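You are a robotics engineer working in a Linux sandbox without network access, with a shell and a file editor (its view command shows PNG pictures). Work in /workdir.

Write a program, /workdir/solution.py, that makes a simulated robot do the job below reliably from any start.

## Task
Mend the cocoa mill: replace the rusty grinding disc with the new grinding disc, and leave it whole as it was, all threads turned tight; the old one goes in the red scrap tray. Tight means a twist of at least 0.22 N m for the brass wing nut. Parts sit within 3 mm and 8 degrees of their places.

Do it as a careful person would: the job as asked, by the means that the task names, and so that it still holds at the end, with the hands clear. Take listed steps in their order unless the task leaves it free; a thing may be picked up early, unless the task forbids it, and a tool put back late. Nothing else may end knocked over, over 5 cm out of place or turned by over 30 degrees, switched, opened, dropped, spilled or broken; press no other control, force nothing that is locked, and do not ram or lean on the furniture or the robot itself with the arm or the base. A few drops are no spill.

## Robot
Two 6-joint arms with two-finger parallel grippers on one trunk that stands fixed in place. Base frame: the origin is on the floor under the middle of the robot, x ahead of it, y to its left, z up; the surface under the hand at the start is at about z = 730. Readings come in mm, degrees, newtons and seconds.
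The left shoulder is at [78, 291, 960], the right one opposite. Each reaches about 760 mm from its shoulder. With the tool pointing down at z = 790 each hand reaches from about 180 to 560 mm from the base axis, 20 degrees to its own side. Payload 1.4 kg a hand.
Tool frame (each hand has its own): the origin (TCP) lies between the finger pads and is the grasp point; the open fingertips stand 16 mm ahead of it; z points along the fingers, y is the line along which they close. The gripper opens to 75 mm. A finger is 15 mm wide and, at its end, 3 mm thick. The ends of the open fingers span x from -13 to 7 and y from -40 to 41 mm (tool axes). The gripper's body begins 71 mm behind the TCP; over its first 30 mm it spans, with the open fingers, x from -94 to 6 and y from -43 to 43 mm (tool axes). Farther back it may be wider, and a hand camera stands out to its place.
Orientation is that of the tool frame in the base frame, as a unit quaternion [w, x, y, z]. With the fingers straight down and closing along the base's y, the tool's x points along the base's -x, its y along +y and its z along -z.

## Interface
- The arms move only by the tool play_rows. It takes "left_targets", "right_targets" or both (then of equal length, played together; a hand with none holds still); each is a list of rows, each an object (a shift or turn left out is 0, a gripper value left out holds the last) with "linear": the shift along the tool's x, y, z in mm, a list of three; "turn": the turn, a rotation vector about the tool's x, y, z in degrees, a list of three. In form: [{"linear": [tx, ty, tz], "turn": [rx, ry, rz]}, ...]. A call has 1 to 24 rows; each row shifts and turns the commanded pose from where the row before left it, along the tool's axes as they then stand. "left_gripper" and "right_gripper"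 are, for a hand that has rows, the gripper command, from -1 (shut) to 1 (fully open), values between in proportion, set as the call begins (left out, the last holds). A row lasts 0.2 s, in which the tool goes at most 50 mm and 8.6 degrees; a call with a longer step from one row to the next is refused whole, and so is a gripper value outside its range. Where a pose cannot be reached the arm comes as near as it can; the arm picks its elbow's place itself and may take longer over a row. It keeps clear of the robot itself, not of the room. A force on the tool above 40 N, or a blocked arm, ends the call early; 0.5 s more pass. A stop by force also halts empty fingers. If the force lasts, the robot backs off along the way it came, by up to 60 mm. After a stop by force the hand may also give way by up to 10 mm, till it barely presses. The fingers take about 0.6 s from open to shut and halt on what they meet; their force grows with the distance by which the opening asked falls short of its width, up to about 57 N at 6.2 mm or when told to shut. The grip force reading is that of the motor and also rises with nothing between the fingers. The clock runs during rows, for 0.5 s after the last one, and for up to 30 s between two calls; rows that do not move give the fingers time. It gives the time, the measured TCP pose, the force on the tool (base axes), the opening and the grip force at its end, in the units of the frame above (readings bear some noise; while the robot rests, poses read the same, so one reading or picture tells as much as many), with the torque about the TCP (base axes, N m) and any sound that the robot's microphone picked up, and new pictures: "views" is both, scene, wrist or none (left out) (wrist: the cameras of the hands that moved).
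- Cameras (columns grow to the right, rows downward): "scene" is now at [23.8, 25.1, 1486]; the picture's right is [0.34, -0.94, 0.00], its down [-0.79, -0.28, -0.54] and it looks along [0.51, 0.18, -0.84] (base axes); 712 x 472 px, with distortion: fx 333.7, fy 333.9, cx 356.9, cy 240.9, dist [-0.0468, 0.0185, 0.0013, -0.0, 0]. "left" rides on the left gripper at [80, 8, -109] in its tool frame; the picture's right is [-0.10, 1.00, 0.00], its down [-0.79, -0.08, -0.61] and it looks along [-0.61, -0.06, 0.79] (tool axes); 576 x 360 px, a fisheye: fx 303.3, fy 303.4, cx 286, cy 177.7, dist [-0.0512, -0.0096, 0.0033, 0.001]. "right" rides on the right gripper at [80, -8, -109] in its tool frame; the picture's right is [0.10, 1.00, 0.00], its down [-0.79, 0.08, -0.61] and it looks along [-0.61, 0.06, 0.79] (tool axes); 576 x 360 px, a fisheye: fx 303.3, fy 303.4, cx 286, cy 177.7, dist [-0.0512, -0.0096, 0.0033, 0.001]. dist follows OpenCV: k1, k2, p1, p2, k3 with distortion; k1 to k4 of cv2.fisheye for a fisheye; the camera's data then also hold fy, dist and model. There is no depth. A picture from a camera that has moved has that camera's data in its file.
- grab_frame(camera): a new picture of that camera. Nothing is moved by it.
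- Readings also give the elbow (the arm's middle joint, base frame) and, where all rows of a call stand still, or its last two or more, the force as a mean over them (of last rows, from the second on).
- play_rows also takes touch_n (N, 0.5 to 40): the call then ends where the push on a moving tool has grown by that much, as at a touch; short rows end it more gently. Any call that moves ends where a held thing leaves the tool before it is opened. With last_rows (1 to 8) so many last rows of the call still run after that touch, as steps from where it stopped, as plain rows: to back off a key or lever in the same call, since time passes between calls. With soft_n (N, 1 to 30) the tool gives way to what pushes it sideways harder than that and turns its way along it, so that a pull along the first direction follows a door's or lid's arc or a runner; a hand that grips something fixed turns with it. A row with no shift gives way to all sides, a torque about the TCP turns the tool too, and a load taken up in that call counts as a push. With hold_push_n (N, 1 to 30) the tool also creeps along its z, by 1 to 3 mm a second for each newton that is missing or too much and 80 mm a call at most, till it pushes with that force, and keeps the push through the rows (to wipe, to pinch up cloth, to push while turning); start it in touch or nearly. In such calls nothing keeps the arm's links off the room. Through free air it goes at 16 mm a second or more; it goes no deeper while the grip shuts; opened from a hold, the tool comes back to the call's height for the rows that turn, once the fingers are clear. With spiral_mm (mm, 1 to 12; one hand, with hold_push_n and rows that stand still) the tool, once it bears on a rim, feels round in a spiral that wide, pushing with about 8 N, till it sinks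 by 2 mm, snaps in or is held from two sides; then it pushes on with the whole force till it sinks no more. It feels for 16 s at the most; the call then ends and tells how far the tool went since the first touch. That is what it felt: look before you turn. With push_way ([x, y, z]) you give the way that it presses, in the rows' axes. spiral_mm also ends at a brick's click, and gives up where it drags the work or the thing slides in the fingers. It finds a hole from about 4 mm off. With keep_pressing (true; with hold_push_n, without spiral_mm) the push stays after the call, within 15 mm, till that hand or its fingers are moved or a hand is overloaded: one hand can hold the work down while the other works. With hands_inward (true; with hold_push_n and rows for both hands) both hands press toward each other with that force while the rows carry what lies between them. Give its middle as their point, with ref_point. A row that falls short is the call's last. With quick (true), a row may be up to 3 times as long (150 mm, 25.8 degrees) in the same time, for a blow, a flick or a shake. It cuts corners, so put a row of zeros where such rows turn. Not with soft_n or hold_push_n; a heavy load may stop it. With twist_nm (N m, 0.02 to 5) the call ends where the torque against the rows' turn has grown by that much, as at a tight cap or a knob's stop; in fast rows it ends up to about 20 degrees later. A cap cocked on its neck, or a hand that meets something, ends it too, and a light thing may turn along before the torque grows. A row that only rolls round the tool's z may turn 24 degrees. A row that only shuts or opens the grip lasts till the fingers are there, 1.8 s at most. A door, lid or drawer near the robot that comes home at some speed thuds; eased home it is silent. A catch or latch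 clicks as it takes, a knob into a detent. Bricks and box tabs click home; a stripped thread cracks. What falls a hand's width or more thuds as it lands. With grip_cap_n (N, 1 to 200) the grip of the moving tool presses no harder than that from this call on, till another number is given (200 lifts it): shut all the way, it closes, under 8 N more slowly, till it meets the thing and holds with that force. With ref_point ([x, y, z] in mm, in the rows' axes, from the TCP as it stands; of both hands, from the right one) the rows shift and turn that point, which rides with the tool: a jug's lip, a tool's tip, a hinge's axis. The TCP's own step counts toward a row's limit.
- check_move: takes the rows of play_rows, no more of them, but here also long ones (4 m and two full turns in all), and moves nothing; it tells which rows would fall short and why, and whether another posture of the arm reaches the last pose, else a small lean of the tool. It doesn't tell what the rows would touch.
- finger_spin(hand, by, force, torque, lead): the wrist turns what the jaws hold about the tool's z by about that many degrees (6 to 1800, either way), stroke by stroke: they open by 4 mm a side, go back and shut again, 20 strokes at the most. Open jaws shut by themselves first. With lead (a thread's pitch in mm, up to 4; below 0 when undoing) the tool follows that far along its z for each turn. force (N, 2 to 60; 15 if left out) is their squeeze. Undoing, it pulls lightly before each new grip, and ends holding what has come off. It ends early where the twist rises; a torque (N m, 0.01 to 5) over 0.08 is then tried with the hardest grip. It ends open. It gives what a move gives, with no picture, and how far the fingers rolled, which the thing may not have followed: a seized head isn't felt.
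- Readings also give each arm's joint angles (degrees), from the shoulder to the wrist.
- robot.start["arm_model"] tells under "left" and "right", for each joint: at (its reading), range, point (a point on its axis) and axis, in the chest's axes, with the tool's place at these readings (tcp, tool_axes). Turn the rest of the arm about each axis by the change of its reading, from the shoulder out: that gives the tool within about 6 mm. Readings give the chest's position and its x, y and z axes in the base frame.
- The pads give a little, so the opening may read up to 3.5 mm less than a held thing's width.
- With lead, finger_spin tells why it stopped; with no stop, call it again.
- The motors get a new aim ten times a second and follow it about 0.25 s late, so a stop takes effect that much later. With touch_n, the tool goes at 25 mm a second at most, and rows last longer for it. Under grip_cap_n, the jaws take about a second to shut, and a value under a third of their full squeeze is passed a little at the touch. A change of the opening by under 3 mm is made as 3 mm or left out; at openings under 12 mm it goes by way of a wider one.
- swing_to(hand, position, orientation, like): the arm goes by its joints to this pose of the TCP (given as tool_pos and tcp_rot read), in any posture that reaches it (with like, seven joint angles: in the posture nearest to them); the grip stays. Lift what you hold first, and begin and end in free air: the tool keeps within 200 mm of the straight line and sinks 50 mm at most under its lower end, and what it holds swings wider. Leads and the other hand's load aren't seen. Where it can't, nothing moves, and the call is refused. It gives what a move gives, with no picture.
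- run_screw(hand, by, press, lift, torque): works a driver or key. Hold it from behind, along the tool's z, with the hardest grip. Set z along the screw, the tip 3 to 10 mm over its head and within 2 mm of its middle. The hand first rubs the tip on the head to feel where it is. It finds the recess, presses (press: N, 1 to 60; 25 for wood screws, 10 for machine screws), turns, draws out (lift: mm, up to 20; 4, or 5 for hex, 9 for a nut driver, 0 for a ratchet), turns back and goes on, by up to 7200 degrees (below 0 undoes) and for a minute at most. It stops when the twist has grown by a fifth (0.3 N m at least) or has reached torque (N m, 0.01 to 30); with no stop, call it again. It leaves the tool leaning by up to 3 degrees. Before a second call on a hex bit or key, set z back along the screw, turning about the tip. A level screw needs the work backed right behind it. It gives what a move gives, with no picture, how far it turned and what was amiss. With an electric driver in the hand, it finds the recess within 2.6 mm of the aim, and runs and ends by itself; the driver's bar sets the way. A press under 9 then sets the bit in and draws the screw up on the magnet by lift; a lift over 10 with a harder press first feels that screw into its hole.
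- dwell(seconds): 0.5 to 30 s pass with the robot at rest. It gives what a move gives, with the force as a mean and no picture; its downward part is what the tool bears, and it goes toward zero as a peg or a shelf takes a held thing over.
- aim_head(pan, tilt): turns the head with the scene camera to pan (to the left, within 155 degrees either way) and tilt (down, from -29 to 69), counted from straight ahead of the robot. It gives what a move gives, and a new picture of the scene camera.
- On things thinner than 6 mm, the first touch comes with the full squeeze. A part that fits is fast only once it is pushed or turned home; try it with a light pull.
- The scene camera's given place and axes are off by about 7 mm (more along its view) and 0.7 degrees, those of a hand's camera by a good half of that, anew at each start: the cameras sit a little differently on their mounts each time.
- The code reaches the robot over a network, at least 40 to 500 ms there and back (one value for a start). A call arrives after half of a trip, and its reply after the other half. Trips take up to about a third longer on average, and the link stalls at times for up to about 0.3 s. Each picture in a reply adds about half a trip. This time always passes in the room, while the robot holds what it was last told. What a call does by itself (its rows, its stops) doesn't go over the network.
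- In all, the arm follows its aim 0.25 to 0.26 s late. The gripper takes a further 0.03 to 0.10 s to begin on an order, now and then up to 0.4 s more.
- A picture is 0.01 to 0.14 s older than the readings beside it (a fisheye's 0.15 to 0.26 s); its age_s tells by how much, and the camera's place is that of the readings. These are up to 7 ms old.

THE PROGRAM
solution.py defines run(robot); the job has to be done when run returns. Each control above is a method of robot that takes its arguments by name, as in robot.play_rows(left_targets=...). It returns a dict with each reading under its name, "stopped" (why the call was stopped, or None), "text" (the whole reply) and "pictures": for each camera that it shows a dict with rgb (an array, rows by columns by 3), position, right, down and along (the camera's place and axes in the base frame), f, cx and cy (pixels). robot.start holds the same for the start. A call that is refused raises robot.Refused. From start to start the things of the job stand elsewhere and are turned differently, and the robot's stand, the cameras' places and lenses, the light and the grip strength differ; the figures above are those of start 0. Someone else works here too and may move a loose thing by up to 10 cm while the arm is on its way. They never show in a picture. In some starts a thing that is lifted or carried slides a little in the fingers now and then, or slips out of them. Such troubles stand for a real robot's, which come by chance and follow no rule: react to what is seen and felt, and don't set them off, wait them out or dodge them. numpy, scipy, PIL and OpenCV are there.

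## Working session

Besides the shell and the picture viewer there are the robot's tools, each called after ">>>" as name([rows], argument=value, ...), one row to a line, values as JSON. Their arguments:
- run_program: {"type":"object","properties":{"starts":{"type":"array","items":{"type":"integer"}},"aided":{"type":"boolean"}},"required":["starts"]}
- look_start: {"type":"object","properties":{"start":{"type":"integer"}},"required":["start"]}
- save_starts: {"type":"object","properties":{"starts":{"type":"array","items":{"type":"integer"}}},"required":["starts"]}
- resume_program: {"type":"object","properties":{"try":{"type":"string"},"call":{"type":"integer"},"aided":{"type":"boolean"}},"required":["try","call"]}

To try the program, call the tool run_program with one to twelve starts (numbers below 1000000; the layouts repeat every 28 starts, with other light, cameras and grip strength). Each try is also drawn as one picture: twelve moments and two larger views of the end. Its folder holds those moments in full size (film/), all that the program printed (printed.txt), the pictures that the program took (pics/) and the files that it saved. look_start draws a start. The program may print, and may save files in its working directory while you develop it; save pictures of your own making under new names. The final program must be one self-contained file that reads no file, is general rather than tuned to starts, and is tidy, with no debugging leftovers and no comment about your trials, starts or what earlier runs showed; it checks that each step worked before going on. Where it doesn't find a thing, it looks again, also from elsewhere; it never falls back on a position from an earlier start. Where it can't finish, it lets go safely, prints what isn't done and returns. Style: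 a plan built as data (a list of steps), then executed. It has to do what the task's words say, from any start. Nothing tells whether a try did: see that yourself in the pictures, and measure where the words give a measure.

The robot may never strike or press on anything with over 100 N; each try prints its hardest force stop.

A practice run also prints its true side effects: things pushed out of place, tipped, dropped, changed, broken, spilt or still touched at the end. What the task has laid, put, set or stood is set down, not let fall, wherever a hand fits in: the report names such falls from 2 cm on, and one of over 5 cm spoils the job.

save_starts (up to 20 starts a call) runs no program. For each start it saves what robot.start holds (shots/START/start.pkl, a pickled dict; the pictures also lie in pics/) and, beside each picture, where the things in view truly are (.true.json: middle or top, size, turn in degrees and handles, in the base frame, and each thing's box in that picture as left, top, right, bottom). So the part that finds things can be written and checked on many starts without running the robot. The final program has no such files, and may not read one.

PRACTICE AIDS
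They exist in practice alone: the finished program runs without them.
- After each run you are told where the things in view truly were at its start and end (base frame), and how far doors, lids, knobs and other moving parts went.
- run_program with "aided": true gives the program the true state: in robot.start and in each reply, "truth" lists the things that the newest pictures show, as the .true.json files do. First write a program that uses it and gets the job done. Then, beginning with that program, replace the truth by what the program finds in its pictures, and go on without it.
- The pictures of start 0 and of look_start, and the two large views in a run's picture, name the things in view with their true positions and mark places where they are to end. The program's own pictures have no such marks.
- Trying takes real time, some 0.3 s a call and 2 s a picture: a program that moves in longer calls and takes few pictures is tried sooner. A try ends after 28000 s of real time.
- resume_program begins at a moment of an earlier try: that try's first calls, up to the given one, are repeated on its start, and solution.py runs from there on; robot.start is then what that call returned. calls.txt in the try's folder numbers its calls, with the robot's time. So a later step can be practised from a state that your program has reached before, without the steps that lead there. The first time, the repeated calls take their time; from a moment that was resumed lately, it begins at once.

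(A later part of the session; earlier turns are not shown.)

>>> run_program(starts=[30,31,33,42,55,40,43,65,39,41,46,49], aided=false)

```text
start 30: the program ran to its end; ended at 934 s after 502 calls; force stops 0; side effects: none; picture: runs/040_start30/film.png
truly, at the start (base frame, mm): new grinding disc middle [505.0, -177.0, 742.0], turned 163.0 degrees; mill bridge middle [390.0, -89.0, 819.0], turned -90.0 degrees; brass wing nut middle [390.0, -25.0, 830.0], turned -90.0 degrees; brass wing nut middle [390.0, -153.0, 830.0], turned -90.0 degrees; rusty grinding disc middle [390.0, -89.0, 788.0], turned -90.0 degrees; red scrap tray top [390.0, 86.0, 734.0], turned -90.0 degrees; pink gift box left front ear middle [242.0, -457.0, 731.0], turned to -0.0 degrees (shut 90.0, open 0.0); pink gift box front wall middle [241.0, -564.0, 731.0], turned to 0.0 degrees (shut 90.0, open 0.0); pink gift box left outer wall middle [320.0, -452.0, 731.0], turned to -0.0 degrees (shut 90.0, open 0.0); pink gift box middle [320.0, -564.0, 731.0], turned -90.0 degrees; pink gift box left wall top middle [320.0, -424.0, 731.0], turned to 0.0 degrees (shut 90.0, open 0.0); red scrap tray middle [390.0, 86.0, 741.0], turned -90.0 degrees; pink gift box left inner wall middle [320.0, -396.0, 731.0], turned to 0.0 degrees (shut 90.0, open 0.0); pink gift box left back ear middle [398.0, -457.0, 731.0], turned to 0.0 degrees (shut 90.0, open 0.0); quince paste middle [290.0, -319.0, 739.0], turned 174.0 degrees; pink gift box right front ear middle [242.0, -671.0, 731.0], turned to -0.0 degrees (shut 90.0, open 0.0)
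truly, at the end (base frame, mm): new grinding disc middle [390.0, -89.0, 788.0], turned -89.0 degrees; mill bridge middle [390.0, -89.0, 819.0], turned -90.0 degrees; brass wing nut middle [349.0, -332.0, 741.0], turned 115.0 degrees; brass wing nut middle [457.0, -253.0, 741.0], turned -24.0 degrees; rusty grinding disc middle [391.0, 88.0, 746.0], turned -72.0 degrees; red scrap tray top [390.0, 86.0, 734.0], turned -90.0 degrees; quince paste middle [290.0, -319.0, 739.0], turned 174.0 degrees; pink gift box left inner wall middle [320.0, -396.0, 731.0], turned to 0.0 degrees (shut 90.0, open 0.0); pink gift box left wall top middle [320.0, -424.0, 731.0], turned to 0.0 degrees (shut 90.0, open 0.0); pink gift box left front ear middle [242.0, -457.0, 731.0], turned to -0.0 degrees (shut 90.0, open 0.0); pink gift box left outer wall middle [320.0, -452.0, 731.0], turned to -0.0 degrees (shut 90.0, open 0.0); pink gift box left back ear middle [398.0, -457.0, 731.0], turned to 0.0 degrees (shut 90.0, open 0.0); amaranth bar middle [430.0, -329.0, 739.0], turned -173.0 degrees; pink gift box front wall middle [241.0, -564.0, 731.0], turned to 0.0 degrees (shut 90.0, open 0.0); pink gift box middle [320.0, -564.0, 731.0], turned -90.0 degrees; pink gift box back wall middle [399.0, -564.0, 731.0], turned to -0.0 degrees (shut 90.0, open 0.0)
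truly, parts that move: pink gift box left front ear turns from 90 (shut) to 0 (open) degrees: -0 at the start, -0 to -0 on the way, -0 at the end; pink gift box front wall turns from 90 (shut) to 0 (open) degrees: 0 at the start, 0 to 0 on the way, 0 at the end; pink gift box left outer wall turns from 90 (shut) to 0 (open) degrees: -0 at the start, -0 to -0 on the way, -0 at the end; pink gift box left wall top turns from 90 (shut) to 0 (open) degrees: 0 at the start, 0 to 0 on the way, 0 at the end; pink gift box left inner wall turns from 90 (shut) to 0 (open) degrees: 0 at the start, 0 to 0 on the way, 0 at the end; pink gift box left back ear turns from 90 (shut) to 0 (open) degrees: 0 at the start, 0 to 0 on the way, 0 at the end; pink gift box right front ear turns from 90 (shut) to 0 (open) degrees: -0 at the start, -0 to -0 on the way, -0 at the end; pink gift box back wall turns from 90 (shut) to 0 (open) degrees: -0 at the start, -0 to -0 on the way, -0 at the end
Could not put the new disc on the spindle: stopped in row 11 (right hand): the held thing left the tool; the commanded pose is now the measured one
Could not screw on the first wing nut: the first wing nut has been moved
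Could not screw on the first wing nut: there is no way to take the first wing nut
Could not screw on the first wing nut: there is no way to take the first wing nut
Could not screw on the first wing nut: there is no way to take the first wing nut
Could not screw on the first wing nut: there is no way to take the first wing nut
Could not screw on the first wing nut: there is no way to take the first wing nut
Could not screw on the first wing nut: there is no way to take the first wing nut
Could not screw on the first wing nut: there is no way to take the first wing nut
Could not screw on the first wing nut: there is no way to take the first wing nut
Could not screw on the first wing nut: there is no way to take the first wing nut
Not done: screw on the first wing nut; screw on the second wing nut; check that the first wing nut is still tight; draw back and look the work over

start 31: the program ran to its end; ended at 1745 s after 802 calls; force stops 0; side effects: none; picture: runs/040_start31/film.png
truly, at the start (base frame, mm): new grinding disc middle [547.0, -132.0, 742.0], turned 78.0 degrees; mill bridge middle [390.0, 11.0, 819.0], turned -90.0 degrees; brass wing nut middle [390.0, 75.0, 830.0], turned -90.0 degrees; brass wing nut middle [390.0, -53.0, 830.0], turned -90.0 degrees; rusty grinding disc middle [390.0, 11.0, 788.0], turned -90.0 degrees; red scrap tray top [390.0, 186.0, 734.0], turned -90.0 degrees; quince paste middle [290.0, -219.0, 739.0], turned 174.0 degrees; red scrap tray middle [390.0, 186.0, 741.0], turned -90.0 degrees; amaranth bar middle [430.0, -229.0, 739.0], turned -173.0 degrees; pink gift box left inner wall middle [320.0, -296.0, 731.0], turned to 0.0 degrees (shut 90.0, open 0.0); pink gift box left wall top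 middle [320.0, -324.0, 731.0], turned to 0.0 degrees (shut 90.0, open 0.0); pink gift box left outer wall middle [320.0, -352.0, 731.0], turned to -0.0 degrees (shut 90.0, open 0.0); pink gift box left front ear middle [242.0, -357.0, 731.0], turned to -0.0 degrees (shut 90.0, open 0.0); pink gift box left back ear middle [398.0, -357.0, 731.0], turned to 0.0 degrees (shut 90.0, open 0.0); pink gift box left lid wing middle [480.0, -367.0, 731.0], turned to 0.0 degrees (shut 90.0, open 0.0); pink gift box middle [320.0, -464.0, 731.0], turned -90.0 degrees
truly, at the end (base frame, mm): new grinding disc middle [390.0, 11.0, 788.0], turned 95.0 degrees; mill bridge middle [389.0, 11.0, 819.0], turned -90.0 degrees; brass wing nut middle [390.0, 75.0, 830.0], turned 12.0 degrees; brass wing nut middle [390.0, -53.0, 830.0], turned -100.0 degrees; rusty grinding disc middle [392.0, 186.0, 746.0], turned -69.0 degrees; red scrap tray top [390.0, 186.0, 734.0], turned -90.0 degrees; pink gift box left front ear middle [242.0, -357.0, 731.0], turned to -0.0 degrees (shut 90.0, open 0.0); pink gift box front wall middle [241.0, -464.0, 731.0], turned to 0.0 degrees (shut 90.0, open 0.0); pink gift box left outer wall middle [320.0, -352.0, 731.0], turned to -0.0 degrees (shut 90.0, open 0.0); pink gift box middle [320.0, -464.0, 731.0], turned -90.0 degrees; pink gift box left wall top middle [320.0, -324.0, 731.0], turned to 0.0 degrees (shut 90.0, open 0.0); pink gift box left inner wall middle [320.0, -296.0, 731.0], turned to 0.0 degrees (shut 90.0, open 0.0); pink gift box left back ear middle [398.0, -357.0, 731.0], turned to 0.0 degrees (shut 90.0, open 0.0); pink gift box back wall middle [400.0, -464.0, 731.0], turned to -0.0 degrees (shut 90.0, open 0.0); quince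 paste middle [290.0, -219.0, 739.0], turned 174.0 degrees; pink gift box right front ear middle [242.0, -571.0, 731.0], turned to -0.0 degrees (shut 90.0, open 0.0)
truly, parts that move: pink gift box left inner wall turns from 90 (shut) to 0 (open) degrees: 0 at the start, 0 to 0 on the way, 0 at the end; pink gift box left wall top turns from 90 (shut) to 0 (open) degrees: 0 at the start, 0 to 0 on the way, 0 at the end; pink gift box left outer wall turns from 90 (shut) to 0 (open) degrees: -0 at the start, -0 to -0 on the way, -0 at the end; pink gift box left front ear turns from 90 (shut) to 0 (open) degrees: -0 at the start, -0 to -0 on the way, -0 at the end; pink gift box left back ear turns from 90 (shut) to 0 (open) degrees: 0 at the start, 0 to 0 on the way, 0 at the end; pink gift box left lid wing turns from 90 (shut) to 0 (open) degrees: 0 at the start, 0 to 0 on the way, 0 at the end; pink gift box front wall turns from 90 (shut) to 0 (open) degrees: 0 at the start, 0 to 0 on the way, 0 at the end; pink gift box back wall turns from 90 (shut) to 0 (open) degrees: -0 at the start, -0 to -0 on the way, -0 at the end
The mill is mended.

start 33: the program ran to its end; ended at 2318 s after 846 calls; force stops 0; side effects: mill bridge on the floor; picture: runs/040_start33/film.png
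truly, at the start (base frame, mm): new grinding disc middle [574.0, -252.0, 742.0], turned 30.0 degrees; mill bridge middle [440.0, -139.0, 819.0], turned -90.0 degrees; brass wing nut middle [440.0, -75.0, 830.0], turned -90.0 degrees; brass wing nut middle [440.0, -203.0, 830.0], turned -90.0 degrees; rusty grinding disc middle [440.0, -139.0, 788.0], turned -90.0 degrees; red scrap tray top [440.0, 36.0, 734.0], turned -90.0 degrees; quince paste middle [340.0, -369.0, 739.0], turned 174.0 degrees; red scrap tray middle [440.0, 36.0, 741.0], turned -90.0 degrees; amaranth bar middle [480.0, -379.0, 739.0], turned -173.0 degrees; pink gift box left inner wall middle [370.0, -446.0, 731.0], turned to 0.0 degrees (shut 90.0, open 0.0); pink gift box left wall top middle [370.0, -474.0, 731.0], turned to 0.0 degrees (shut 90.0, open 0.0); pink gift box left outer wall middle [370.0, -502.0, 731.0], turned to -0.0 degrees (shut 90.0, open 0.0); pink gift box left front ear middle [292.0, -507.0, 731.0], turned to -0.0 degrees (shut 90.0, open 0.0); pink gift box left back ear middle [448.0, -507.0, 731.0], turned to 0.0 degrees (shut 90.0, open 0.0); pink gift box left lid wing middle [530.0, -517.0, 731.0], turned to 0.0 degrees (shut 90.0, open 0.0)
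truly, at the end (base frame, mm): new grinding disc middle [574.0, -252.0, 742.0], turned 30.0 degrees; mill bridge middle [-462.0, -8.0, 11.0], turned 2.0 degrees; brass wing nut middle [329.0, -101.0, 741.0], turned -97.0 degrees; brass wing nut middle [298.0, -224.0, 738.0], turned -49.0 degrees; rusty grinding disc middle [440.0, -139.0, 788.0], turned -90.0 degrees; red scrap tray top [440.0, 36.0, 734.0], turned -90.0 degrees; pink gift box left lid wing middle [530.0, -517.0, 731.0], turned to 0.0 degrees (shut 90.0, open 0.0); pink gift box left back ear middle [448.0, -507.0, 731.0], turned to 0.0 degrees (shut 90.0, open 0.0); pink gift box lid middle [528.0, -614.0, 731.0], turned to -0.0 degrees (shut 90.0, open 0.0); pink gift box back wall middle [449.0, -614.0, 731.0], turned to -0.0 degrees (shut 90.0, open 0.0); pink gift box tuck flap middle [603.0, -614.0, 731.0], turned to -0.0 degrees (shut 90.0, open 0.0); pink gift box left outer wall middle [370.0, -502.0, 731.0], turned to -0.0 degrees (shut 90.0, open 0.0); pink gift box middle [370.0, -614.0, 731.0], turned -90.0 degrees; pink gift box left wall top middle [370.0, -474.0, 731.0], turned to 0.0 degrees (shut 90.0, open 0.0); amaranth bar middle [480.0, -379.0, 739.0], turned -173.0 degrees; pink gift box left inner wall middle [370.0, -446.0, 731.0], turned to 0.0 degrees (shut 90.0, open 0.0)
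truly, parts that move: pink gift box left inner wall turns from 90 (shut) to 0 (open) degrees: 0 at the start, 0 to 0 on the way, 0 at the end; pink gift box left wall top turns from 90 (shut) to 0 (open) degrees: 0 at the start, 0 to 0 on the way, 0 at the end; pink gift box left outer wall turns from 90 (shut) to 0 (open) degrees: -0 at the start, -0 to -0 on the way, -0 at the end; pink gift box left front ear turns from 90 (shut) to 0 (open) degrees: -0 at the start, -0 to -0 on the way, -0 at the end; pink gift box left back ear turns from 90 (shut) to 0 (open) degrees: 0 at the start, 0 to 0 on the way, 0 at the end; pink gift box left lid wing turns from 90 (shut) to 0 (open) degrees: 0 at the start, 0 to 0 on the way, 0 at the end; pink gift box front wall turns from 90 (shut) to 0 (open) degrees: 0 at the start, 0 to 0 on the way, 0 at the end; pink gift box back wall turns from 90 (shut) to 0 (open) degrees: -0 at the start, -0 to -0 on the way, -0 at the end
Could not take off the bridge: stopped in row 10 (right hand): the held thing left the tool; the commanded pose is now the measured one
Could not get ready again: the bridge is not to be seen
Could not get ready again: the bridge is not to be seen
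Could not get ready again: the bridge is not to be seen
Could not get ready again: the bridge is not to be seen
Could not get ready again: the bridge is not to be seen
Could not get ready again: the bridge is not to be seen
Could not get ready again: the bridge is not to be seen
Could not get ready again: the bridge is not to be seen
Could not get ready again: the bridge is not to be seen
Not done: take off the bridge; put the rusty disc in the scrap tray; put the new disc on the spindle; put the bridge back; screw on the first wing nut

start 42: the program ran to its end; ended at 1900 s after 905 calls; force stops 0; side effects: none; picture: runs/040_start42/film.png
truly, at the start (base frame, mm): new grinding disc middle [619.0, -280.0, 742.0], turned -6.0 degrees; mill bridge middle [490.0, -139.0, 819.0], turned -90.0 degrees; brass wing nut middle [490.0, -75.0, 830.0], turned -90.0 degrees; brass wing nut middle [490.0, -203.0, 830.0], turned -90.0 degrees; rusty grinding disc middle [490.0, -139.0, 788.0], turned -90.0 degrees; red scrap tray top [490.0, 36.0, 734.0], turned -90.0 degrees; quince paste middle [390.0, -369.0, 739.0], turned 174.0 degrees; red scrap tray middle [490.0, 36.0, 741.0], turned -90.0 degrees; pink gift box left inner wall middle [420.0, -446.0, 731.0], turned to 0.0 degrees (shut 90.0, open 0.0); amaranth bar middle [530.0, -379.0, 739.0], turned -173.0 degrees; pink gift box left wall top middle [420.0, -474.0, 731.0], turned to 0.0 degrees (shut 90.0, open 0.0); pink gift box left front ear middle [342.0, -507.0, 731.0], turned to -0.0 degrees (shut 90.0, open 0.0); pink gift box left outer wall middle [420.0, -502.0, 731.0], turned to -0.0 degrees (shut 90.0, open 0.0); pink gift box left back ear middle [498.0, -507.0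, 731.0], turned to 0.0 degrees (shut 90.0, open 0.0)
truly, at the end (base frame, mm): new grinding disc middle [490.0, -139.0, 788.0], turned 5.0 degrees; mill bridge middle [489.0, -139.0, 819.0], turned -90.0 degrees; brass wing nut middle [490.0, -75.0, 830.0], turned 54.0 degrees; brass wing nut middle [490.0, -203.0, 830.0], turned 57.0 degrees; rusty grinding disc middle [494.0, 40.0, 746.0], turned -72.0 degrees; red scrap tray top [490.0, 36.0, 734.0], turned -90.0 degrees; quince paste middle [390.0, -369.0, 739.0], turned 174.0 degrees; pink gift box left front ear middle [342.0, -507.0, 731.0], turned to -0.0 degrees (shut 90.0, open 0.0); pink gift box left inner wall middle [420.0, -446.0, 731.0], turned to 0.0 degrees (shut 90.0, open 0.0); pink gift box left wall top middle [420.0, -474.0, 731.0], turned to 0.0 degrees (shut 90.0, open 0.0); pink gift box left outer wall middle [420.0, -502.0, 731.0], turned to -0.0 degrees (shut 90.0, open 0.0); pink gift box front wall middle [341.0, -614.0, 731.0], turned to 0.0 degrees (shut 90.0, open 0.0); amaranth bar middle [530.0, -379.0, 739.0], turned -173.0 degrees; pink gift box left back ear middle [498.0, -507.0, 731.0], turned to 0.0 degrees (shut 90.0, open 0.0); pink gift box middle [420.0, -614.0, 731.0], turned -90.0 degrees; pink gift box back wall middle [499.0, -614.0, 731.0], turned to -0.0 degrees (shut 90.0, open 0.0)
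truly, parts that move: pink gift box left inner wall turns from 90 (shut) to 0 (open) degrees: 0 at the start, 0 to 0 on the way, 0 at the end; pink gift box left wall top turns from 90 (shut) to 0 (open) degrees: 0 at the start, 0 to 0 on the way, 0 at the end; pink gift box left front ear turns from 90 (shut) to 0 (open) degrees: -0 at the start, -0 to -0 on the way, -0 at the end; pink gift box left outer wall turns from 90 (shut) to 0 (open) degrees: -0 at the start, -0 to -0 on the way, -0 at the end; pink gift box left back ear turns from 90 (shut) to 0 (open) degrees: 0 at the start, 0 to 0 on the way, 0 at the end; pink gift box front wall turns from 90 (shut) to 0 (open) degrees: 0 at the start, 0 to 0 on the way, 0 at the end; pink gift box back wall turns from 90 (shut) to 0 (open) degrees: -0 at the start, -0 to -0 on the way, -0 at the end; pink gift box left lid wing turns from 90 (shut) to 0 (open) degrees: 0 at the start, 0 to 0 on the way, 0 at the end
Could not put the new disc on the spindle: the new disc has been moved
Could not put the new disc on the spindle: the new disc is not to be seen where it was
The mill is mended.

start 55: the program ran to its end; ended at 2192 s after 982 calls; force stops 0; side effects: none; picture: runs/040_start55/film.png
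truly, at the start (base frame, mm): new grinding disc middle [399.0, -168.0, 742.0], turned -53.0 degrees; mill bridge middle [490.0, -39.0, 819.0], turned -90.0 degrees; brass wing nut middle [490.0, 25.0, 830.0], turned -90.0 degrees; brass wing nut middle [490.0, -103.0, 830.0], turned -90.0 degrees; rusty grinding disc middle [490.0, -39.0, 788.0], turned -90.0 degrees; red scrap tray top [490.0, 136.0, 734.0], turned -90.0 degrees; quince paste middle [390.0, -269.0, 739.0], turned 174.0 degrees; red scrap tray middle [490.0, 136.0, 741.0], turned -90.0 degrees; pink gift box left inner wall middle [420.0, -346.0, 731.0], turned to 0.0 degrees (shut 90.0, open 0.0); pink gift box left front ear middle [342.0, -407.0, 731.0], turned to -0.0 degrees (shut 90.0, open 0.0); pink gift box left wall top middle [420.0, -374.0, 731.0], turned to 0.0 degrees (shut 90.0, open 0.0); amaranth bar middle [530.0, -279.0, 739.0], turned -173.0 degrees; pink gift box left outer wall middle [420.0, -402.0, 731.0], turned to -0.0 degrees (shut 90.0, open 0.0); pink gift box left back ear middle [498.0, -407.0, 731.0], turned to 0.0 degrees (shut 90.0, open 0.0); pink gift box front wall middle [341.0, -514.0, 731.0], turned to 0.0 degrees (shut 90.0, open 0.0); pink gift box middle [420.0, -514.0, 731.0], turned -90.0 degrees
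truly, at the end (base frame, mm): new grinding disc middle [490.0, -39.0, 788.0], turned 4.0 degrees; mill bridge middle [489.0, -39.0, 819.0], turned -90.0 degrees; brass wing nut middle [490.0, 25.0, 830.0], turned -25.0 degrees; brass wing nut middle [490.0, -103.0, 830.0], turned 78.0 degrees; rusty grinding disc middle [495.0, 133.0, 746.0], turned -74.0 degrees; red scrap tray top [490.0, 136.0, 734.0], turned -90.0 degrees; pink gift box left front ear middle [342.0, -407.0, 731.0], turned to -0.0 degrees (shut 90.0, open 0.0); pink gift box front wall middle [341.0, -514.0, 731.0], turned to 0.0 degrees (shut 90.0, open 0.0); pink gift box left outer wall middle [420.0, -402.0, 731.0], turned to -0.0 degrees (shut 90.0, open 0.0); pink gift box left wall top middle [420.0, -374.0, 731.0], turned to 0.0 degrees (shut 90.0, open 0.0); pink gift box left inner wall middle [420.0, -346.0, 731.0], turned to 0.0 degrees (shut 90.0, open 0.0); quince paste middle [390.0, -269.0, 739.0], turned 174.0 degrees; pink gift box middle [420.0, -514.0, 731.0], turned -90.0 degrees; pink gift box left back ear middle [498.0, -407.0, 731.0], turned to 0.0 degrees (shut 90.0, open 0.0); pink gift box right front ear middle [342.0, -621.0, 731.0], turned to -0.0 degrees (shut 90.0, open 0.0); pink gift box back wall middle [499.0, -514.0, 731.0], turned to -0.0 degrees (shut 90.0, open 0.0)
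truly, parts that move: pink gift box left inner wall turns from 90 (shut) to 0 (open) degrees: 0 at the start, 0 to 0 on the way, 0 at the end; pink gift box left front ear turns from 90 (shut) to 0 (open) degrees: -0 at the start, -0 to -0 on the way, -0 at the end; pink gift box left wall top turns from 90 (shut) to 0 (open) degrees: 0 at the start, 0 to 0 on the way, 0 at the end; pink gift box left outer wall turns from 90 (shut) to 0 (open) degrees: -0 at the start, -0 to -0 on the way, -0 at the end; pink gift box left back ear turns from 90 (shut) to 0 (open) degrees: 0 at the start, 0 to 0 on the way, 0 at the end; pink gift box front wall turns from 90 (shut) to 0 (open) degrees: 0 at the start, 0 to 0 on the way, 0 at the end; pink gift box right front ear turns from 90 (shut) to 0 (open) degrees: -0 at the start, -0 to -0 on the way, -0 at the end; pink gift box back wall turns from 90 (shut) to 0 (open) degrees: -0 at the start, -0 to -0 on the way, -0 at the end
The mill is mended.

start 40: the program ran to its end; ended at 1705 s after 821 calls; force stops 0; side effects: none; picture: runs/040_start40/film.png
truly, at the start (base frame, mm): new grinding disc middle [509.0, -90.0, 742.0], turned 84.0 degrees; mill bridge middle [390.0, 61.0, 819.0], turned -90.0 degrees; brass wing nut middle [390.0, 125.0, 830.0], turned -90.0 degrees; brass wing nut middle [390.0, -3.0, 830.0], turned -90.0 degrees; rusty grinding disc middle [390.0, 61.0, 788.0], turned -90.0 degrees; red scrap tray top [390.0, 236.0, 734.0], turned -90.0 degrees; quince paste middle [290.0, -169.0, 739.0], turned 174.0 degrees; red scrap tray middle [390.0, 236.0, 741.0], turned -90.0 degrees; pink gift box left inner wall middle [320.0, -246.0, 731.0], turned to 0.0 degrees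 (shut 90.0, open 0.0); amaranth bar middle [430.0, -179.0, 739.0], turned -173.0 degrees; pink gift box left wall top middle [320.0, -274.0, 731.0], turned to 0.0 degrees (shut 90.0, open 0.0); pink gift box left front ear middle [242.0, -307.0, 731.0], turned to -0.0 degrees (shut 90.0, open 0.0); pink gift box left outer wall middle [320.0, -302.0, 731.0], turned to -0.0 degrees (shut 90.0, open 0.0); pink gift box left back ear middle [398.0, -307.0, 731.0], turned to 0.0 degrees (shut 90.0, open 0.0); pink gift box left lid wing middle [480.0, -317.0, 731.0], turned to 0.0 degrees (shut 90.0, open 0.0); pink gift box front wall middle [241.0, -414.0, 731.0], turned to 0.0 degrees (shut 90.0, open 0.0)
truly, at the end (base frame, mm): new grinding disc middle [390.0, 61.0, 788.0], turned 92.0 degrees; mill bridge middle [390.0, 61.0, 819.0], turned -90.0 degrees; brass wing nut middle [390.0, 125.0, 830.0], turned 18.0 degrees; brass wing nut middle [390.0, -3.0, 830.0], turned -94.0 degrees; rusty grinding disc middle [391.0, 236.0, 746.0], turned -67.0 degrees; red scrap tray top [390.0, 236.0, 734.0], turned -90.0 degrees; pink gift box front wall middle [241.0, -414.0, 731.0], turned to 0.0 degrees (shut 90.0, open 0.0); pink gift box middle [320.0, -414.0, 731.0], turned -90.0 degrees; pink gift box left front ear middle [242.0, -307.0, 731.0], turned to -0.0 degrees (shut 90.0, open 0.0); pink gift box left outer wall middle [320.0, -302.0, 731.0], turned to -0.0 degrees (shut 90.0, open 0.0); pink gift box left wall top middle [320.0, -274.0, 731.0], turned to 0.0 degrees (shut 90.0, open 0.0); pink gift box right front ear middle [242.0, -521.0, 731.0], turned to -0.0 degrees (shut 90.0, open 0.0); pink gift box back wall middle [400.0, -414.0, 731.0], turned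 to -0.0 degrees (shut 90.0, open 0.0); pink gift box right outer wall middle [320.0, -526.0, 731.0], turned to -0.0 degrees (shut 90.0, open 0.0); pink gift box left inner wall middle [320.0, -246.0, 731.0], turned to 0.0 degrees (shut 90.0, open 0.0); pink gift box left back ear middle [398.0, -307.0, 731.0], turned to 0.0 degrees (shut 90.0, open 0.0)
truly, parts that move: pink gift box left inner wall turns from 90 (shut) to 0 (open) degrees: 0 at the start, 0 to 0 on the way, 0 at the end; pink gift box left wall top turns from 90 (shut) to 0 (open) degrees: 0 at the start, 0 to 0 on the way, 0 at the end; pink gift box left front ear turns from 90 (shut) to 0 (open) degrees: -0 at the start, -0 to -0 on the way, -0 at the end; pink gift box left outer wall turns from 90 (shut) to 0 (open) degrees: -0 at the start, -0 to -0 on the way, -0 at the end; pink gift box left back ear turns from 90 (shut) to 0 (open) degrees: 0 at the start, 0 to 0 on the way, 0 at the end; pink gift box left lid wing turns from 90 (shut) to 0 (open) degrees: 0 at the start, 0 to 0 on the way, 0 at the end; pink gift box front wall turns from 90 (shut) to 0 (open) degrees: 0 at the start, 0 to 0 on the way, 0 at the end; pink gift box right front ear turns from 90 (shut) to 0 (open) degrees: -0 at the start, -0 to -0 on the way, -0 at the end
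The mill is mended.

start 43: the program ran to its end; ended at 1833 s after 805 calls; force stops 0; side effects: none; picture: runs/040_start43/film.png
truly, at the start (base frame, mm): new grinding disc middle [330.0, -93.0, 742.0], turned -131.0 degrees; mill bridge middle [440.0, 11.0, 819.0], turned -90.0 degrees; brass wing nut middle [440.0, 75.0, 830.0], turned -90.0 degrees; brass wing nut middle [440.0, -53.0, 830.0], turned -90.0 degrees; rusty grinding disc middle [440.0, 11.0, 788.0], turned -90.0 degrees; red scrap tray top [440.0, 186.0, 734.0], turned -90.0 degrees; red scrap tray middle [440.0, 186.0, 741.0], turned -90.0 degrees; quince paste middle [340.0, -219.0, 739.0], turned 174.0 degrees; pink gift box left inner wall middle [370.0, -296.0, 731.0], turned to 0.0 degrees (shut 90.0, open 0.0); amaranth bar middle [480.0, -229.0, 739.0], turned -173.0 degrees; pink gift box left wall top middle [370.0, -324.0, 731.0], turned to 0.0 degrees (shut 90.0, open 0.0); pink gift box left front ear middle [292.0, -357.0, 731.0], turned to -0.0 degrees (shut 90.0, open 0.0); pink gift box left outer wall middle [370.0, -352.0, 731.0], turned to -0.0 degrees (shut 90.0, open 0.0); pink gift box left back ear middle [448.0, -357.0, 731.0], turned to 0.0 degrees (shut 90.0, open 0.0)
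truly, at the end (base frame, mm): new grinding disc middle [440.0, 11.0, 788.0], turned -87.0 degrees; mill bridge middle [440.0, 11.0, 819.0], turned -90.0 degrees; brass wing nut middle [440.0, 75.0, 830.0], turned 13.0 degrees; brass wing nut middle [440.0, -53.0, 830.0], turned 77.0 degrees; rusty grinding disc middle [442.0, 184.0, 746.0], turned -71.0 degrees; red scrap tray top [440.0, 186.0, 734.0], turned -90.0 degrees; pink gift box left front ear middle [292.0, -357.0, 731.0], turned to -0.0 degrees (shut 90.0, open 0.0); pink gift box front wall middle [291.0, -464.0, 731.0], turned to 0.0 degrees (shut 90.0, open 0.0); pink gift box left outer wall middle [370.0, -352.0, 731.0], turned to -0.0 degrees (shut 90.0, open 0.0); pink gift box left wall top middle [370.0, -324.0, 731.0], turned to 0.0 degrees (shut 90.0, open 0.0); pink gift box middle [370.0, -464.0, 731.0], turned -90.0 degrees; pink gift box left inner wall middle [370.0, -296.0, 731.0], turned to 0.0 degrees (shut 90.0, open 0.0); quince paste middle [340.0, -219.0, 739.0], turned 174.0 degrees; pink gift box right front ear middle [292.0, -571.0, 731.0], turned to -0.0 degrees (shut 90.0, open 0.0); pink gift box left back ear middle [448.0, -357.0, 731.0], turned to 0.0 degrees (shut 90.0, open 0.0); pink gift box back wall middle [450.0, -464.0, 731.0], turned to -0.0 degrees (shut 90.0, open 0.0)
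truly, parts that move: pink gift box left inner wall turns from 90 (shut) to 0 (open) degrees: 0 at the start, 0 to 0 on the way, 0 at the end; pink gift box left wall top turns from 90 (shut) to 0 (open) degrees: 0 at the start, 0 to 0 on the way, 0 at the end; pink gift box left front ear turns from 90 (shut) to 0 (open) degrees: -0 at the start, -0 to -0 on the way, -0 at the end; pink gift box left outer wall turns from 90 (shut) to 0 (open) degrees: -0 at the start, -0 to -0 on the way, -0 at the end; pink gift box left back ear turns from 90 (shut) to 0 (open) degrees: 0 at the start, 0 to 0 on the way, 0 at the end; pink gift box front wall turns from 90 (shut) to 0 (open) degrees: 0 at the start, 0 to 0 on the way, 0 at the end; pink gift box right front ear turns from 90 (shut) to 0 (open) degrees: -0 at the start, -0 to -0 on the way, -0 at the end; pink gift box back wall turns from 90 (shut) to 0 (open) degrees: -0 at the start, -0 to -0 on the way, -0 at the end
The mill is mended.

start 65: the program ran to its end; ended at 1706 s after 848 calls; force stops 0; side effects: none; picture: runs/040_start65/film.png
truly, at the start (base frame, mm): new grinding disc middle [482.0, 48.0, 742.0], turned 12.0 degrees; mill bridge middle [340.0, 11.0, 819.0], turned -90.0 degrees; brass wing nut middle [340.0, 75.0, 830.0], turned -90.0 degrees; brass wing nut middle [340.0, -53.0, 830.0], turned -90.0 degrees; rusty grinding disc middle [340.0, 11.0, 788.0], turned -90.0 degrees; red scrap tray top [340.0, 186.0, 734.0], turned -90.0 degrees; red scrap tray middle [340.0, 186.0, 741.0], turned -90.0 degrees; quince paste middle [240.0, -219.0, 739.0], turned 174.0 degrees; amaranth bar middle [380.0, -229.0, 739.0], turned -173.0 degrees; pink gift box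 left inner wall middle [270.0, -296.0, 731.0], turned to 0.0 degrees (shut 90.0, open 0.0); pink gift box left wall top middle [270.0, -324.0, 731.0], turned to 0.0 degrees (shut 90.0, open 0.0); pink gift box left outer wall middle [270.0, -352.0, 731.0], turned to -0.0 degrees (shut 90.0, open 0.0); pink gift box left front ear middle [192.0, -357.0, 731.0], turned to -0.0 degrees (shut 90.0, open 0.0); pink gift box left back ear middle [348.0, -357.0, 731.0], turned to 0.0 degrees (shut 90.0, open 0.0); pink gift box left lid wing middle [430.0, -367.0, 731.0], turned to 0.0 degrees (shut 90.0, open 0.0); cocoa mill leaflet middle [682.0, 16.0, 863.0], turned -93.0 degrees
truly, at the end (base frame, mm): new grinding disc middle [340.0, 11.0, 788.0], turned 2.0 degrees; mill bridge middle [340.0, 11.0, 819.0], turned -90.0 degrees; brass wing nut middle [340.0, 75.0, 830.0], turned 7.0 degrees; brass wing nut middle [340.0, -53.0, 830.0], turned -92.0 degrees; rusty grinding disc middle [341.0, 184.0, 746.0], turned -68.0 degrees; red scrap tray top [340.0, 186.0, 734.0], turned -90.0 degrees; pink gift box left outer wall middle [270.0, -352.0, 731.0], turned to -0.0 degrees (shut 90.0, open 0.0); pink gift box left wall top middle [270.0, -324.0, 731.0], turned to 0.0 degrees (shut 90.0, open 0.0); pink gift box left front ear middle [192.0, -357.0, 731.0], turned to -0.0 degrees (shut 90.0, open 0.0); pink gift box middle [270.0, -464.0, 731.0], turned -90.0 degrees; pink gift box left inner wall middle [270.0, -296.0, 731.0], turned to 0.0 degrees (shut 90.0, open 0.0); pink gift box left back ear middle [348.0, -357.0, 731.0], turned to 0.0 degrees (shut 90.0, open 0.0); pink gift box front wall middle [191.0, -464.0, 731.0], turned to 0.0 degrees (shut 90.0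, open 0.0); pink gift box back wall middle [350.0, -464.0, 731.0], turned to -0.0 degrees (shut 90.0, open 0.0); quince paste middle [240.0, -219.0, 739.0], turned 174.0 degrees; pink gift box left lid wing middle [430.0, -367.0, 731.0], turned to 0.0 degrees (shut 90.0, open 0.0)
truly, parts that move: pink gift box left inner wall turns from 90 (shut) to 0 (open) degrees: 0 at the start, 0 to 0 on the way, 0 at the end; pink gift box left wall top turns from 90 (shut) to 0 (open) degrees: 0 at the start, 0 to 0 on the way, 0 at the end; pink gift box left outer wall turns from 90 (shut) to 0 (open) degrees: -0 at the start, -0 to -0 on the way, -0 at the end; pink gift box left front ear turns from 90 (shut) to 0 (open) degrees: -0 at the start, -0 to -0 on the way, -0 at the end; pink gift box left back ear turns from 90 (shut) to 0 (open) degrees: 0 at the start, 0 to 0 on the way, 0 at the end; pink gift box left lid wing turns from 90 (shut) to 0 (open) degrees: 0 at the start, 0 to 0 on the way, 0 at the end; pink gift box front wall turns from 90 (shut) to 0 (open) degrees: 0 at the start, 0 to 0 on the way, 0 at the end; pink gift box back wall turns from 90 (shut) to 0 (open) degrees: -0 at the start, -0 to -0 on the way, -0 at the end
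Could not put the new disc on the spindle: the new disc is not to be seen where it was
The mill is mended.

start 39: the program ran to its end; ended at 1829 s after 881 calls; force stops 0; side effects: none; picture: runs/040_start39/film.png
truly, at the start (base frame, mm): new grinding disc middle [593.0, -47.0, 742.0], turned 10.0 degrees; mill bridge middle [440.0, 61.0, 819.0], turned -90.0 degrees; brass wing nut middle [440.0, 125.0, 830.0], turned -90.0 degrees; brass wing nut middle [440.0, -3.0, 830.0], turned -90.0 degrees; rusty grinding disc middle [440.0, 61.0, 788.0], turned -90.0 degrees; red scrap tray top [440.0, 236.0, 734.0], turned -90.0 degrees; pink gift box front wall middle [291.0, -414.0, 731.0], turned to 0.0 degrees (shut 90.0, open 0.0); pink gift box middle [370.0, -414.0, 731.0], turned -90.0 degrees; pink gift box right front ear middle [292.0, -521.0, 731.0], turned to -0.0 degrees (shut 90.0, open 0.0); pink gift box left front ear middle [292.0, -307.0, 731.0], turned to -0.0 degrees (shut 90.0, open 0.0); pink gift box right outer wall middle [370.0, -526.0, 731.0], turned to -0.0 degrees (shut 90.0, open 0.0); pink gift box left outer wall middle [370.0, -302.0, 731.0], turned to -0.0 degrees (shut 90.0, open 0.0); pink gift box right wall top middle [370.0, -554.0, 731.0], turned to 0.0 degrees (shut 90.0, open 0.0); red scrap tray middle [440.0, 236.0, 741.0], turned -90.0 degrees; pink gift box back wall middle [450.0, -414.0, 731.0], turned to -0.0 degrees (shut 90.0, open 0.0); pink gift box right inner wall middle [370.0, -582.0, 731.0], turned to 0.0 degrees (shut 90.0, open 0.0)
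truly, at the end (base frame, mm): new grinding disc middle [440.0, 61.0, 788.0], turned 95.0 degrees; mill bridge middle [439.0, 61.0, 819.0], turned -90.0 degrees; brass wing nut middle [440.0, 125.0, 830.0], turned 20.0 degrees; brass wing nut middle [440.0, -3.0, 830.0], turned 61.0 degrees; rusty grinding disc middle [444.0, 235.0, 746.0], turned -69.0 degrees; red scrap tray top [440.0, 236.0, 734.0], turned -90.0 degrees; pink gift box front wall middle [291.0, -414.0, 731.0], turned to 0.0 degrees (shut 90.0, open 0.0); pink gift box left front ear middle [292.0, -307.0, 731.0], turned to -0.0 degrees (shut 90.0, open 0.0); pink gift box right front ear middle [292.0, -521.0, 731.0], turned to -0.0 degrees (shut 90.0, open 0.0); pink gift box middle [370.0, -414.0, 731.0], turned -90.0 degrees; pink gift box left outer wall middle [370.0, -302.0, 731.0], turned to -0.0 degrees (shut 90.0, open 0.0); pink gift box right outer wall middle [370.0, -526.0, 731.0], turned to -0.0 degrees (shut 90.0, open 0.0); pink gift box left wall top middle [370.0, -274.0, 731.0], turned to 0.0 degrees (shut 90.0, open 0.0); pink gift box right wall top middle [370.0, -554.0, 731.0], turned to 0.0 degrees (shut 90.0, open 0.0); pink gift box left inner wall middle [370.0, -246.0, 731.0], turned to 0.0 degrees (shut 90.0, open 0.0); pink gift box back wall middle [450.0, -414.0, 731.0], turned to -0.0 degrees (shut 90.0, open 0.0)
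truly, parts that move: pink gift box front wall turns from 90 (shut) to 0 (open) degrees: 0 at the start, 0 to 0 on the way, 0 at the end; pink gift box right front ear turns from 90 (shut) to 0 (open) degrees: -0 at the start, -0 to -0 on the way, -0 at the end; pink gift box left front ear turns from 90 (shut) to 0 (open) degrees: -0 at the start, -0 to -0 on the way, -0 at the end; pink gift box right outer wall turns from 90 (shut) to 0 (open) degrees: -0 at the start, -0 to -0 on the way, -0 at the end; pink gift box left outer wall turns from 90 (shut) to 0 (open) degrees: -0 at the start, -0 to -0 on the way, -0 at the end; pink gift box right wall top turns from 90 (shut) to 0 (open) degrees: 0 at the start, 0 to 0 on the way, 0 at the end; pink gift box back wall turns from 90 (shut) to 0 (open) degrees: -0 at the start, -0 to -0 on the way, -0 at the end; pink gift box right inner wall turns from 90 (shut) to 0 (open) degrees: 0 at the start, 0 to 0 on the way, 0 at the end
Could not put the new disc on the spindle: the new disc had to be set down for a better grasp
The mill is mended.

start 41: the program ran to its end; ended at 1827 s after 832 calls; force stops 0; side effects: none; picture: runs/040_start41/film.png
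truly, at the start (base frame, mm): new grinding disc middle [490.0, -177.0, 742.0], turned -56.0 degrees; mill bridge middle [440.0, -39.0, 819.0], turned -90.0 degrees; brass wing nut middle [440.0, 25.0, 830.0], turned -90.0 degrees; brass wing nut middle [440.0, -103.0, 830.0], turned -90.0 degrees; rusty grinding disc middle [440.0, -39.0, 788.0], turned -90.0 degrees; red scrap tray top [440.0, 136.0, 734.0], turned -90.0 degrees; quince paste middle [340.0, -269.0, 739.0], turned 174.0 degrees; red scrap tray middle [440.0, 136.0, 741.0], turned -90.0 degrees; amaranth bar middle [480.0, -279.0, 739.0], turned -173.0 degrees; pink gift box left inner wall middle [370.0, -346.0, 731.0], turned to 0.0 degrees (shut 90.0, open 0.0); pink gift box left wall top middle [370.0, -374.0, 731.0], turned to 0.0 degrees (shut 90.0, open 0.0); pink gift box left front ear middle [292.0, -407.0, 731.0], turned to -0.0 degrees (shut 90.0, open 0.0); pink gift box left outer wall middle [370.0, -402.0, 731.0], turned to -0.0 degrees (shut 90.0, open 0.0); pink gift box left back ear middle [448.0, -407.0, 731.0], turned to 0.0 degrees (shut 90.0, open 0.0); pink gift box left lid wing middle [530.0, -417.0, 731.0], turned to 0.0 degrees (shut 90.0, open 0.0)
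truly, at the end (base frame, mm): new grinding disc middle [440.0, -39.0, 788.0], turned 5.0 degrees; mill bridge middle [439.0, -38.0, 819.0], turned -90.0 degrees; brass wing nut middle [440.0, 25.0, 830.0], turned 14.0 degrees; brass wing nut middle [440.0, -103.0, 830.0], turned 70.0 degrees; rusty grinding disc middle [442.0, 136.0, 746.0], turned -71.0 degrees; red scrap tray top [440.0, 136.0, 734.0], turned -90.0 degrees; pink gift box left front ear middle [292.0, -407.0, 731.0], turned to -0.0 degrees (shut 90.0, open 0.0); pink gift box left outer wall middle [370.0, -402.0, 731.0], turned to -0.0 degrees (shut 90.0, open 0.0); pink gift box left wall top middle [370.0, -374.0, 731.0], turned to 0.0 degrees (shut 90.0, open 0.0); pink gift box left inner wall middle [370.0, -346.0, 731.0], turned to 0.0 degrees (shut 90.0, open 0.0); pink gift box front wall middle [291.0, -514.0, 731.0], turned to 0.0 degrees (shut 90.0, open 0.0); quince paste middle [340.0, -269.0, 739.0], turned 174.0 degrees; pink gift box middle [370.0, -514.0, 731.0], turned -90.0 degrees; pink gift box left back ear middle [448.0, -407.0, 731.0], turned to 0.0 degrees (shut 90.0, open 0.0); pink gift box back wall middle [449.0, -514.0, 731.0], turned to -0.0 degrees (shut 90.0, open 0.0); pink gift box right front ear middle [292.0, -621.0, 731.0], turned to -0.0 degrees (shut 90.0, open 0.0)
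truly, parts that move: pink gift box left inner wall turns from 90 (shut) to 0 (open) degrees: 0 at the start, 0 to 0 on the way, 0 at the end; pink gift box left wall top turns from 90 (shut) to 0 (open) degrees: 0 at the start, 0 to 0 on the way, 0 at the end; pink gift box left front ear turns from 90 (shut) to 0 (open) degrees: -0 at the start, -0 to -0 on the way, -0 at the end; pink gift box left outer wall turns from 90 (shut) to 0 (open) degrees: -0 at the start, -0 to -0 on the way, -0 at the end; pink gift box left back ear turns from 90 (shut) to 0 (open) degrees: 0 at the start, 0 to 0 on the way, 0 at the end; pink gift box left lid wing turns from 90 (shut) to 0 (open) degrees: 0 at the start, 0 to 0 on the way, 0 at the end; pink gift box front wall turns from 90 (shut) to 0 (open) degrees: 0 at the start, 0 to 0 on the way, 0 at the end; pink gift box right front ear turns from 90 (shut) to 0 (open) degrees: -0 at the start, -0 to -0 on the way, -0 at the end
The mill is mended.

start 46: the program ran to its end; ended at 1662 s after 817 calls; force stops 0; side effects: none; picture: runs/040_start46/film.png
truly, at the start (base frame, mm): new grinding disc middle [536.0, -9.0, 742.0], turned 66.0 degrees; mill bridge middle [390.0, 61.0, 819.0], turned -90.0 degrees; brass wing nut middle [390.0, 125.0, 830.0], turned -90.0 degrees; brass wing nut middle [390.0, -3.0, 830.0], turned -90.0 degrees; rusty grinding disc middle [390.0, 61.0, 788.0], turned -90.0 degrees; red scrap tray top [390.0, 236.0, 734.0], turned -90.0 degrees; pink gift box middle [320.0, -414.0, 731.0], turned -90.0 degrees; pink gift box front wall middle [241.0, -414.0, 731.0], turned to 0.0 degrees (shut 90.0, open 0.0); pink gift box right front ear middle [242.0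, -521.0, 731.0], turned to -0.0 degrees (shut 90.0, open 0.0); pink gift box right outer wall middle [320.0, -526.0, 731.0], turned to -0.0 degrees (shut 90.0, open 0.0); pink gift box back wall middle [400.0, -414.0, 731.0], turned to -0.0 degrees (shut 90.0, open 0.0); pink gift box left front ear middle [242.0, -307.0, 731.0], turned to -0.0 degrees (shut 90.0, open 0.0); pink gift box left outer wall middle [320.0, -302.0, 731.0], turned to -0.0 degrees (shut 90.0, open 0.0); pink gift box right wall top middle [320.0, -554.0, 731.0], turned to 0.0 degrees (shut 90.0, open 0.0); pink gift box right back ear middle [398.0, -521.0, 731.0], turned to 0.0 degrees (shut 90.0, open 0.0); pink gift box left wall top middle [320.0, -274.0, 731.0], turned to 0.0 degrees (shut 90.0, open 0.0)
truly, at the end (base frame, mm): new grinding disc middle [390.0, 61.0, 788.0], turned 91.0 degrees; mill bridge middle [390.0, 62.0, 819.0], turned -90.0 degrees; brass wing nut middle [390.0, 125.0, 830.0], turned 23.0 degrees; brass wing nut middle [390.0, -3.0, 830.0], turned 5.0 degrees; rusty grinding disc middle [391.0, 232.0, 746.0], turned -65.0 degrees; red scrap tray top [390.0, 236.0, 734.0], turned -90.0 degrees; pink gift box front wall middle [241.0, -414.0, 731.0], turned to 0.0 degrees (shut 90.0, open 0.0); pink gift box middle [320.0, -414.0, 731.0], turned -90.0 degrees; pink gift box left front ear middle [242.0, -307.0, 731.0], turned to -0.0 degrees (shut 90.0, open 0.0); pink gift box left outer wall middle [320.0, -302.0, 731.0], turned to -0.0 degrees (shut 90.0, open 0.0); pink gift box right front ear middle [242.0, -521.0, 731.0], turned to -0.0 degrees (shut 90.0, open 0.0); pink gift box right outer wall middle [320.0, -526.0, 731.0], turned to -0.0 degrees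 (shut 90.0, open 0.0); pink gift box back wall middle [400.0, -414.0, 731.0], turned to -0.0 degrees (shut 90.0, open 0.0); pink gift box left wall top middle [320.0, -274.0, 731.0], turned to 0.0 degrees (shut 90.0, open 0.0); pink gift box right wall top middle [320.0, -554.0, 731.0], turned to 0.0 degrees (shut 90.0, open 0.0); pink gift box left back ear middle [398.0, -307.0, 731.0], turned to 0.0 degrees (shut 90.0, open 0.0)
truly, parts that move: pink gift box front wall turns from 90 (shut) to 0 (open) degrees: 0 at the start, 0 to 0 on the way, 0 at the end; pink gift box right front ear turns from 90 (shut) to 0 (open) degrees: -0 at the start, -0 to -0 on the way, -0 at the end; pink gift box right outer wall turns from 90 (shut) to 0 (open) degrees: -0 at the start, -0 to -0 on the way, -0 at the end; pink gift box back wall turns from 90 (shut) to 0 (open) degrees: -0 at the start, -0 to -0 on the way, -0 at the end; pink gift box left front ear turns from 90 (shut) to 0 (open) degrees: -0 at the start, -0 to -0 on the way, -0 at the end; pink gift box left outer wall turns from 90 (shut) to 0 (open) degrees: -0 at the start, -0 to -0 on the way, -0 at the end; pink gift box right wall top turns from 90 (shut) to 0 (open) degrees: 0 at the start, 0 to 0 on the way, 0 at the end; pink gift box right back ear turns from 90 (shut) to 0 (open) degrees: 0 at the start, 0 to 0 on the way, 0 at the end
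The mill is mended.

start 49: the program ran to its end; ended at 1943 s after 861 calls; force stops 0; side effects: none; picture: runs/040_start49/film.png
truly, at the start (base frame, mm): new grinding disc middle [509.0, -135.0, 742.0], turned -20.0 degrees; mill bridge middle [390.0, -39.0, 819.0], turned -90.0 degrees; brass wing nut middle [390.0, 25.0, 830.0], turned -90.0 degrees; brass wing nut middle [390.0, -103.0, 830.0], turned -90.0 degrees; rusty grinding disc middle [390.0, -39.0, 788.0], turned -90.0 degrees; red scrap tray top [426.0, 117.0, 734.0], turned -24.0 degrees; quince paste middle [290.0, -269.0, 739.0], turned 174.0 degrees; amaranth bar middle [430.0, -279.0, 739.0], turned -173.0 degrees; pink gift box left inner wall middle [320.0, -346.0, 731.0], turned to 0.0 degrees (shut 90.0, open 0.0); red scrap tray middle [426.0, 117.0, 741.0], turned -24.0 degrees; pink gift box left wall top middle [320.0, -374.0, 731.0], turned to 0.0 degrees (shut 90.0, open 0.0); pink gift box left outer wall middle [320.0, -402.0, 731.0], turned to -0.0 degrees (shut 90.0, open 0.0); pink gift box left front ear middle [242.0, -407.0, 731.0], turned to -0.0 degrees (shut 90.0, open 0.0); pink gift box left back ear middle [398.0, -407.0, 731.0], turned to 0.0 degrees (shut 90.0, open 0.0); pink gift box left lid wing middle [480.0, -417.0, 731.0], turned to 0.0 degrees (shut 90.0, open 0.0); pink gift box middle [320.0, -514.0, 731.0], turned -90.0 degrees
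truly, at the end (base frame, mm): new grinding disc middle [390.0, -39.0, 788.0], turned 5.0 degrees; mill bridge middle [390.0, -39.0, 819.0], turned -91.0 degrees; brass wing nut middle [390.0, 25.0, 830.0], turned 9.0 degrees; brass wing nut middle [390.0, -103.0, 830.0], turned 77.0 degrees; rusty grinding disc middle [428.0, 117.0, 746.0], turned -70.0 degrees; red scrap tray top [426.0, 117.0, 734.0], turned -24.0 degrees; pink gift box left front ear middle [242.0, -407.0, 731.0], turned to -0.0 degrees (shut 90.0, open 0.0); pink gift box left outer wall middle [320.0, -402.0, 731.0], turned to -0.0 degrees (shut 90.0, open 0.0); pink gift box left wall top middle [320.0, -374.0, 731.0], turned to 0.0 degrees (shut 90.0, open 0.0); pink gift box left inner wall middle [320.0, -346.0, 731.0], turned to 0.0 degrees (shut 90.0, open 0.0); pink gift box front wall middle [241.0, -514.0, 731.0], turned to 0.0 degrees (shut 90.0, open 0.0); quince paste middle [290.0, -269.0, 739.0], turned 174.0 degrees; pink gift box middle [320.0, -514.0, 731.0], turned -90.0 degrees; pink gift box left back ear middle [398.0, -407.0, 731.0], turned to 0.0 degrees (shut 90.0, open 0.0); pink gift box back wall middle [399.0, -514.0, 731.0], turned to -0.0 degrees (shut 90.0, open 0.0); amaranth bar middle [430.0, -279.0, 739.0], turned -173.0 degrees
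truly, parts that move: pink gift box left inner wall turns from 90 (shut) to 0 (open) degrees: 0 at the start, 0 to 0 on the way, 0 at the end; pink gift box left wall top turns from 90 (shut) to 0 (open) degrees: 0 at the start, 0 to 0 on the way, 0 at the end; pink gift box left outer wall turns from 90 (shut) to 0 (open) degrees: -0 at the start, -0 to -0 on the way, -0 at the end; pink gift box left front ear turns from 90 (shut) to 0 (open) degrees: -0 at the start, -0 to -0 on the way, -0 at the end; pink gift box left back ear turns from 90 (shut) to 0 (open) degrees: 0 at the start, 0 to 0 on the way, 0 at the end; pink gift box left lid wing turns from 90 (shut) to 0 (open) degrees: 0 at the start, 0 to 0 on the way, 0 at the end; pink gift box front wall turns from 90 (shut) to 0 (open) degrees: 0 at the start, 0 to 0 on the way, 0 at the end; pink gift box back wall turns from 90 (shut) to 0 (open) degrees: -0 at the start, -0 to -0 on the way, -0 at the end
Could not put the bridge back: the bridge has been moved
The mill is mended.
```

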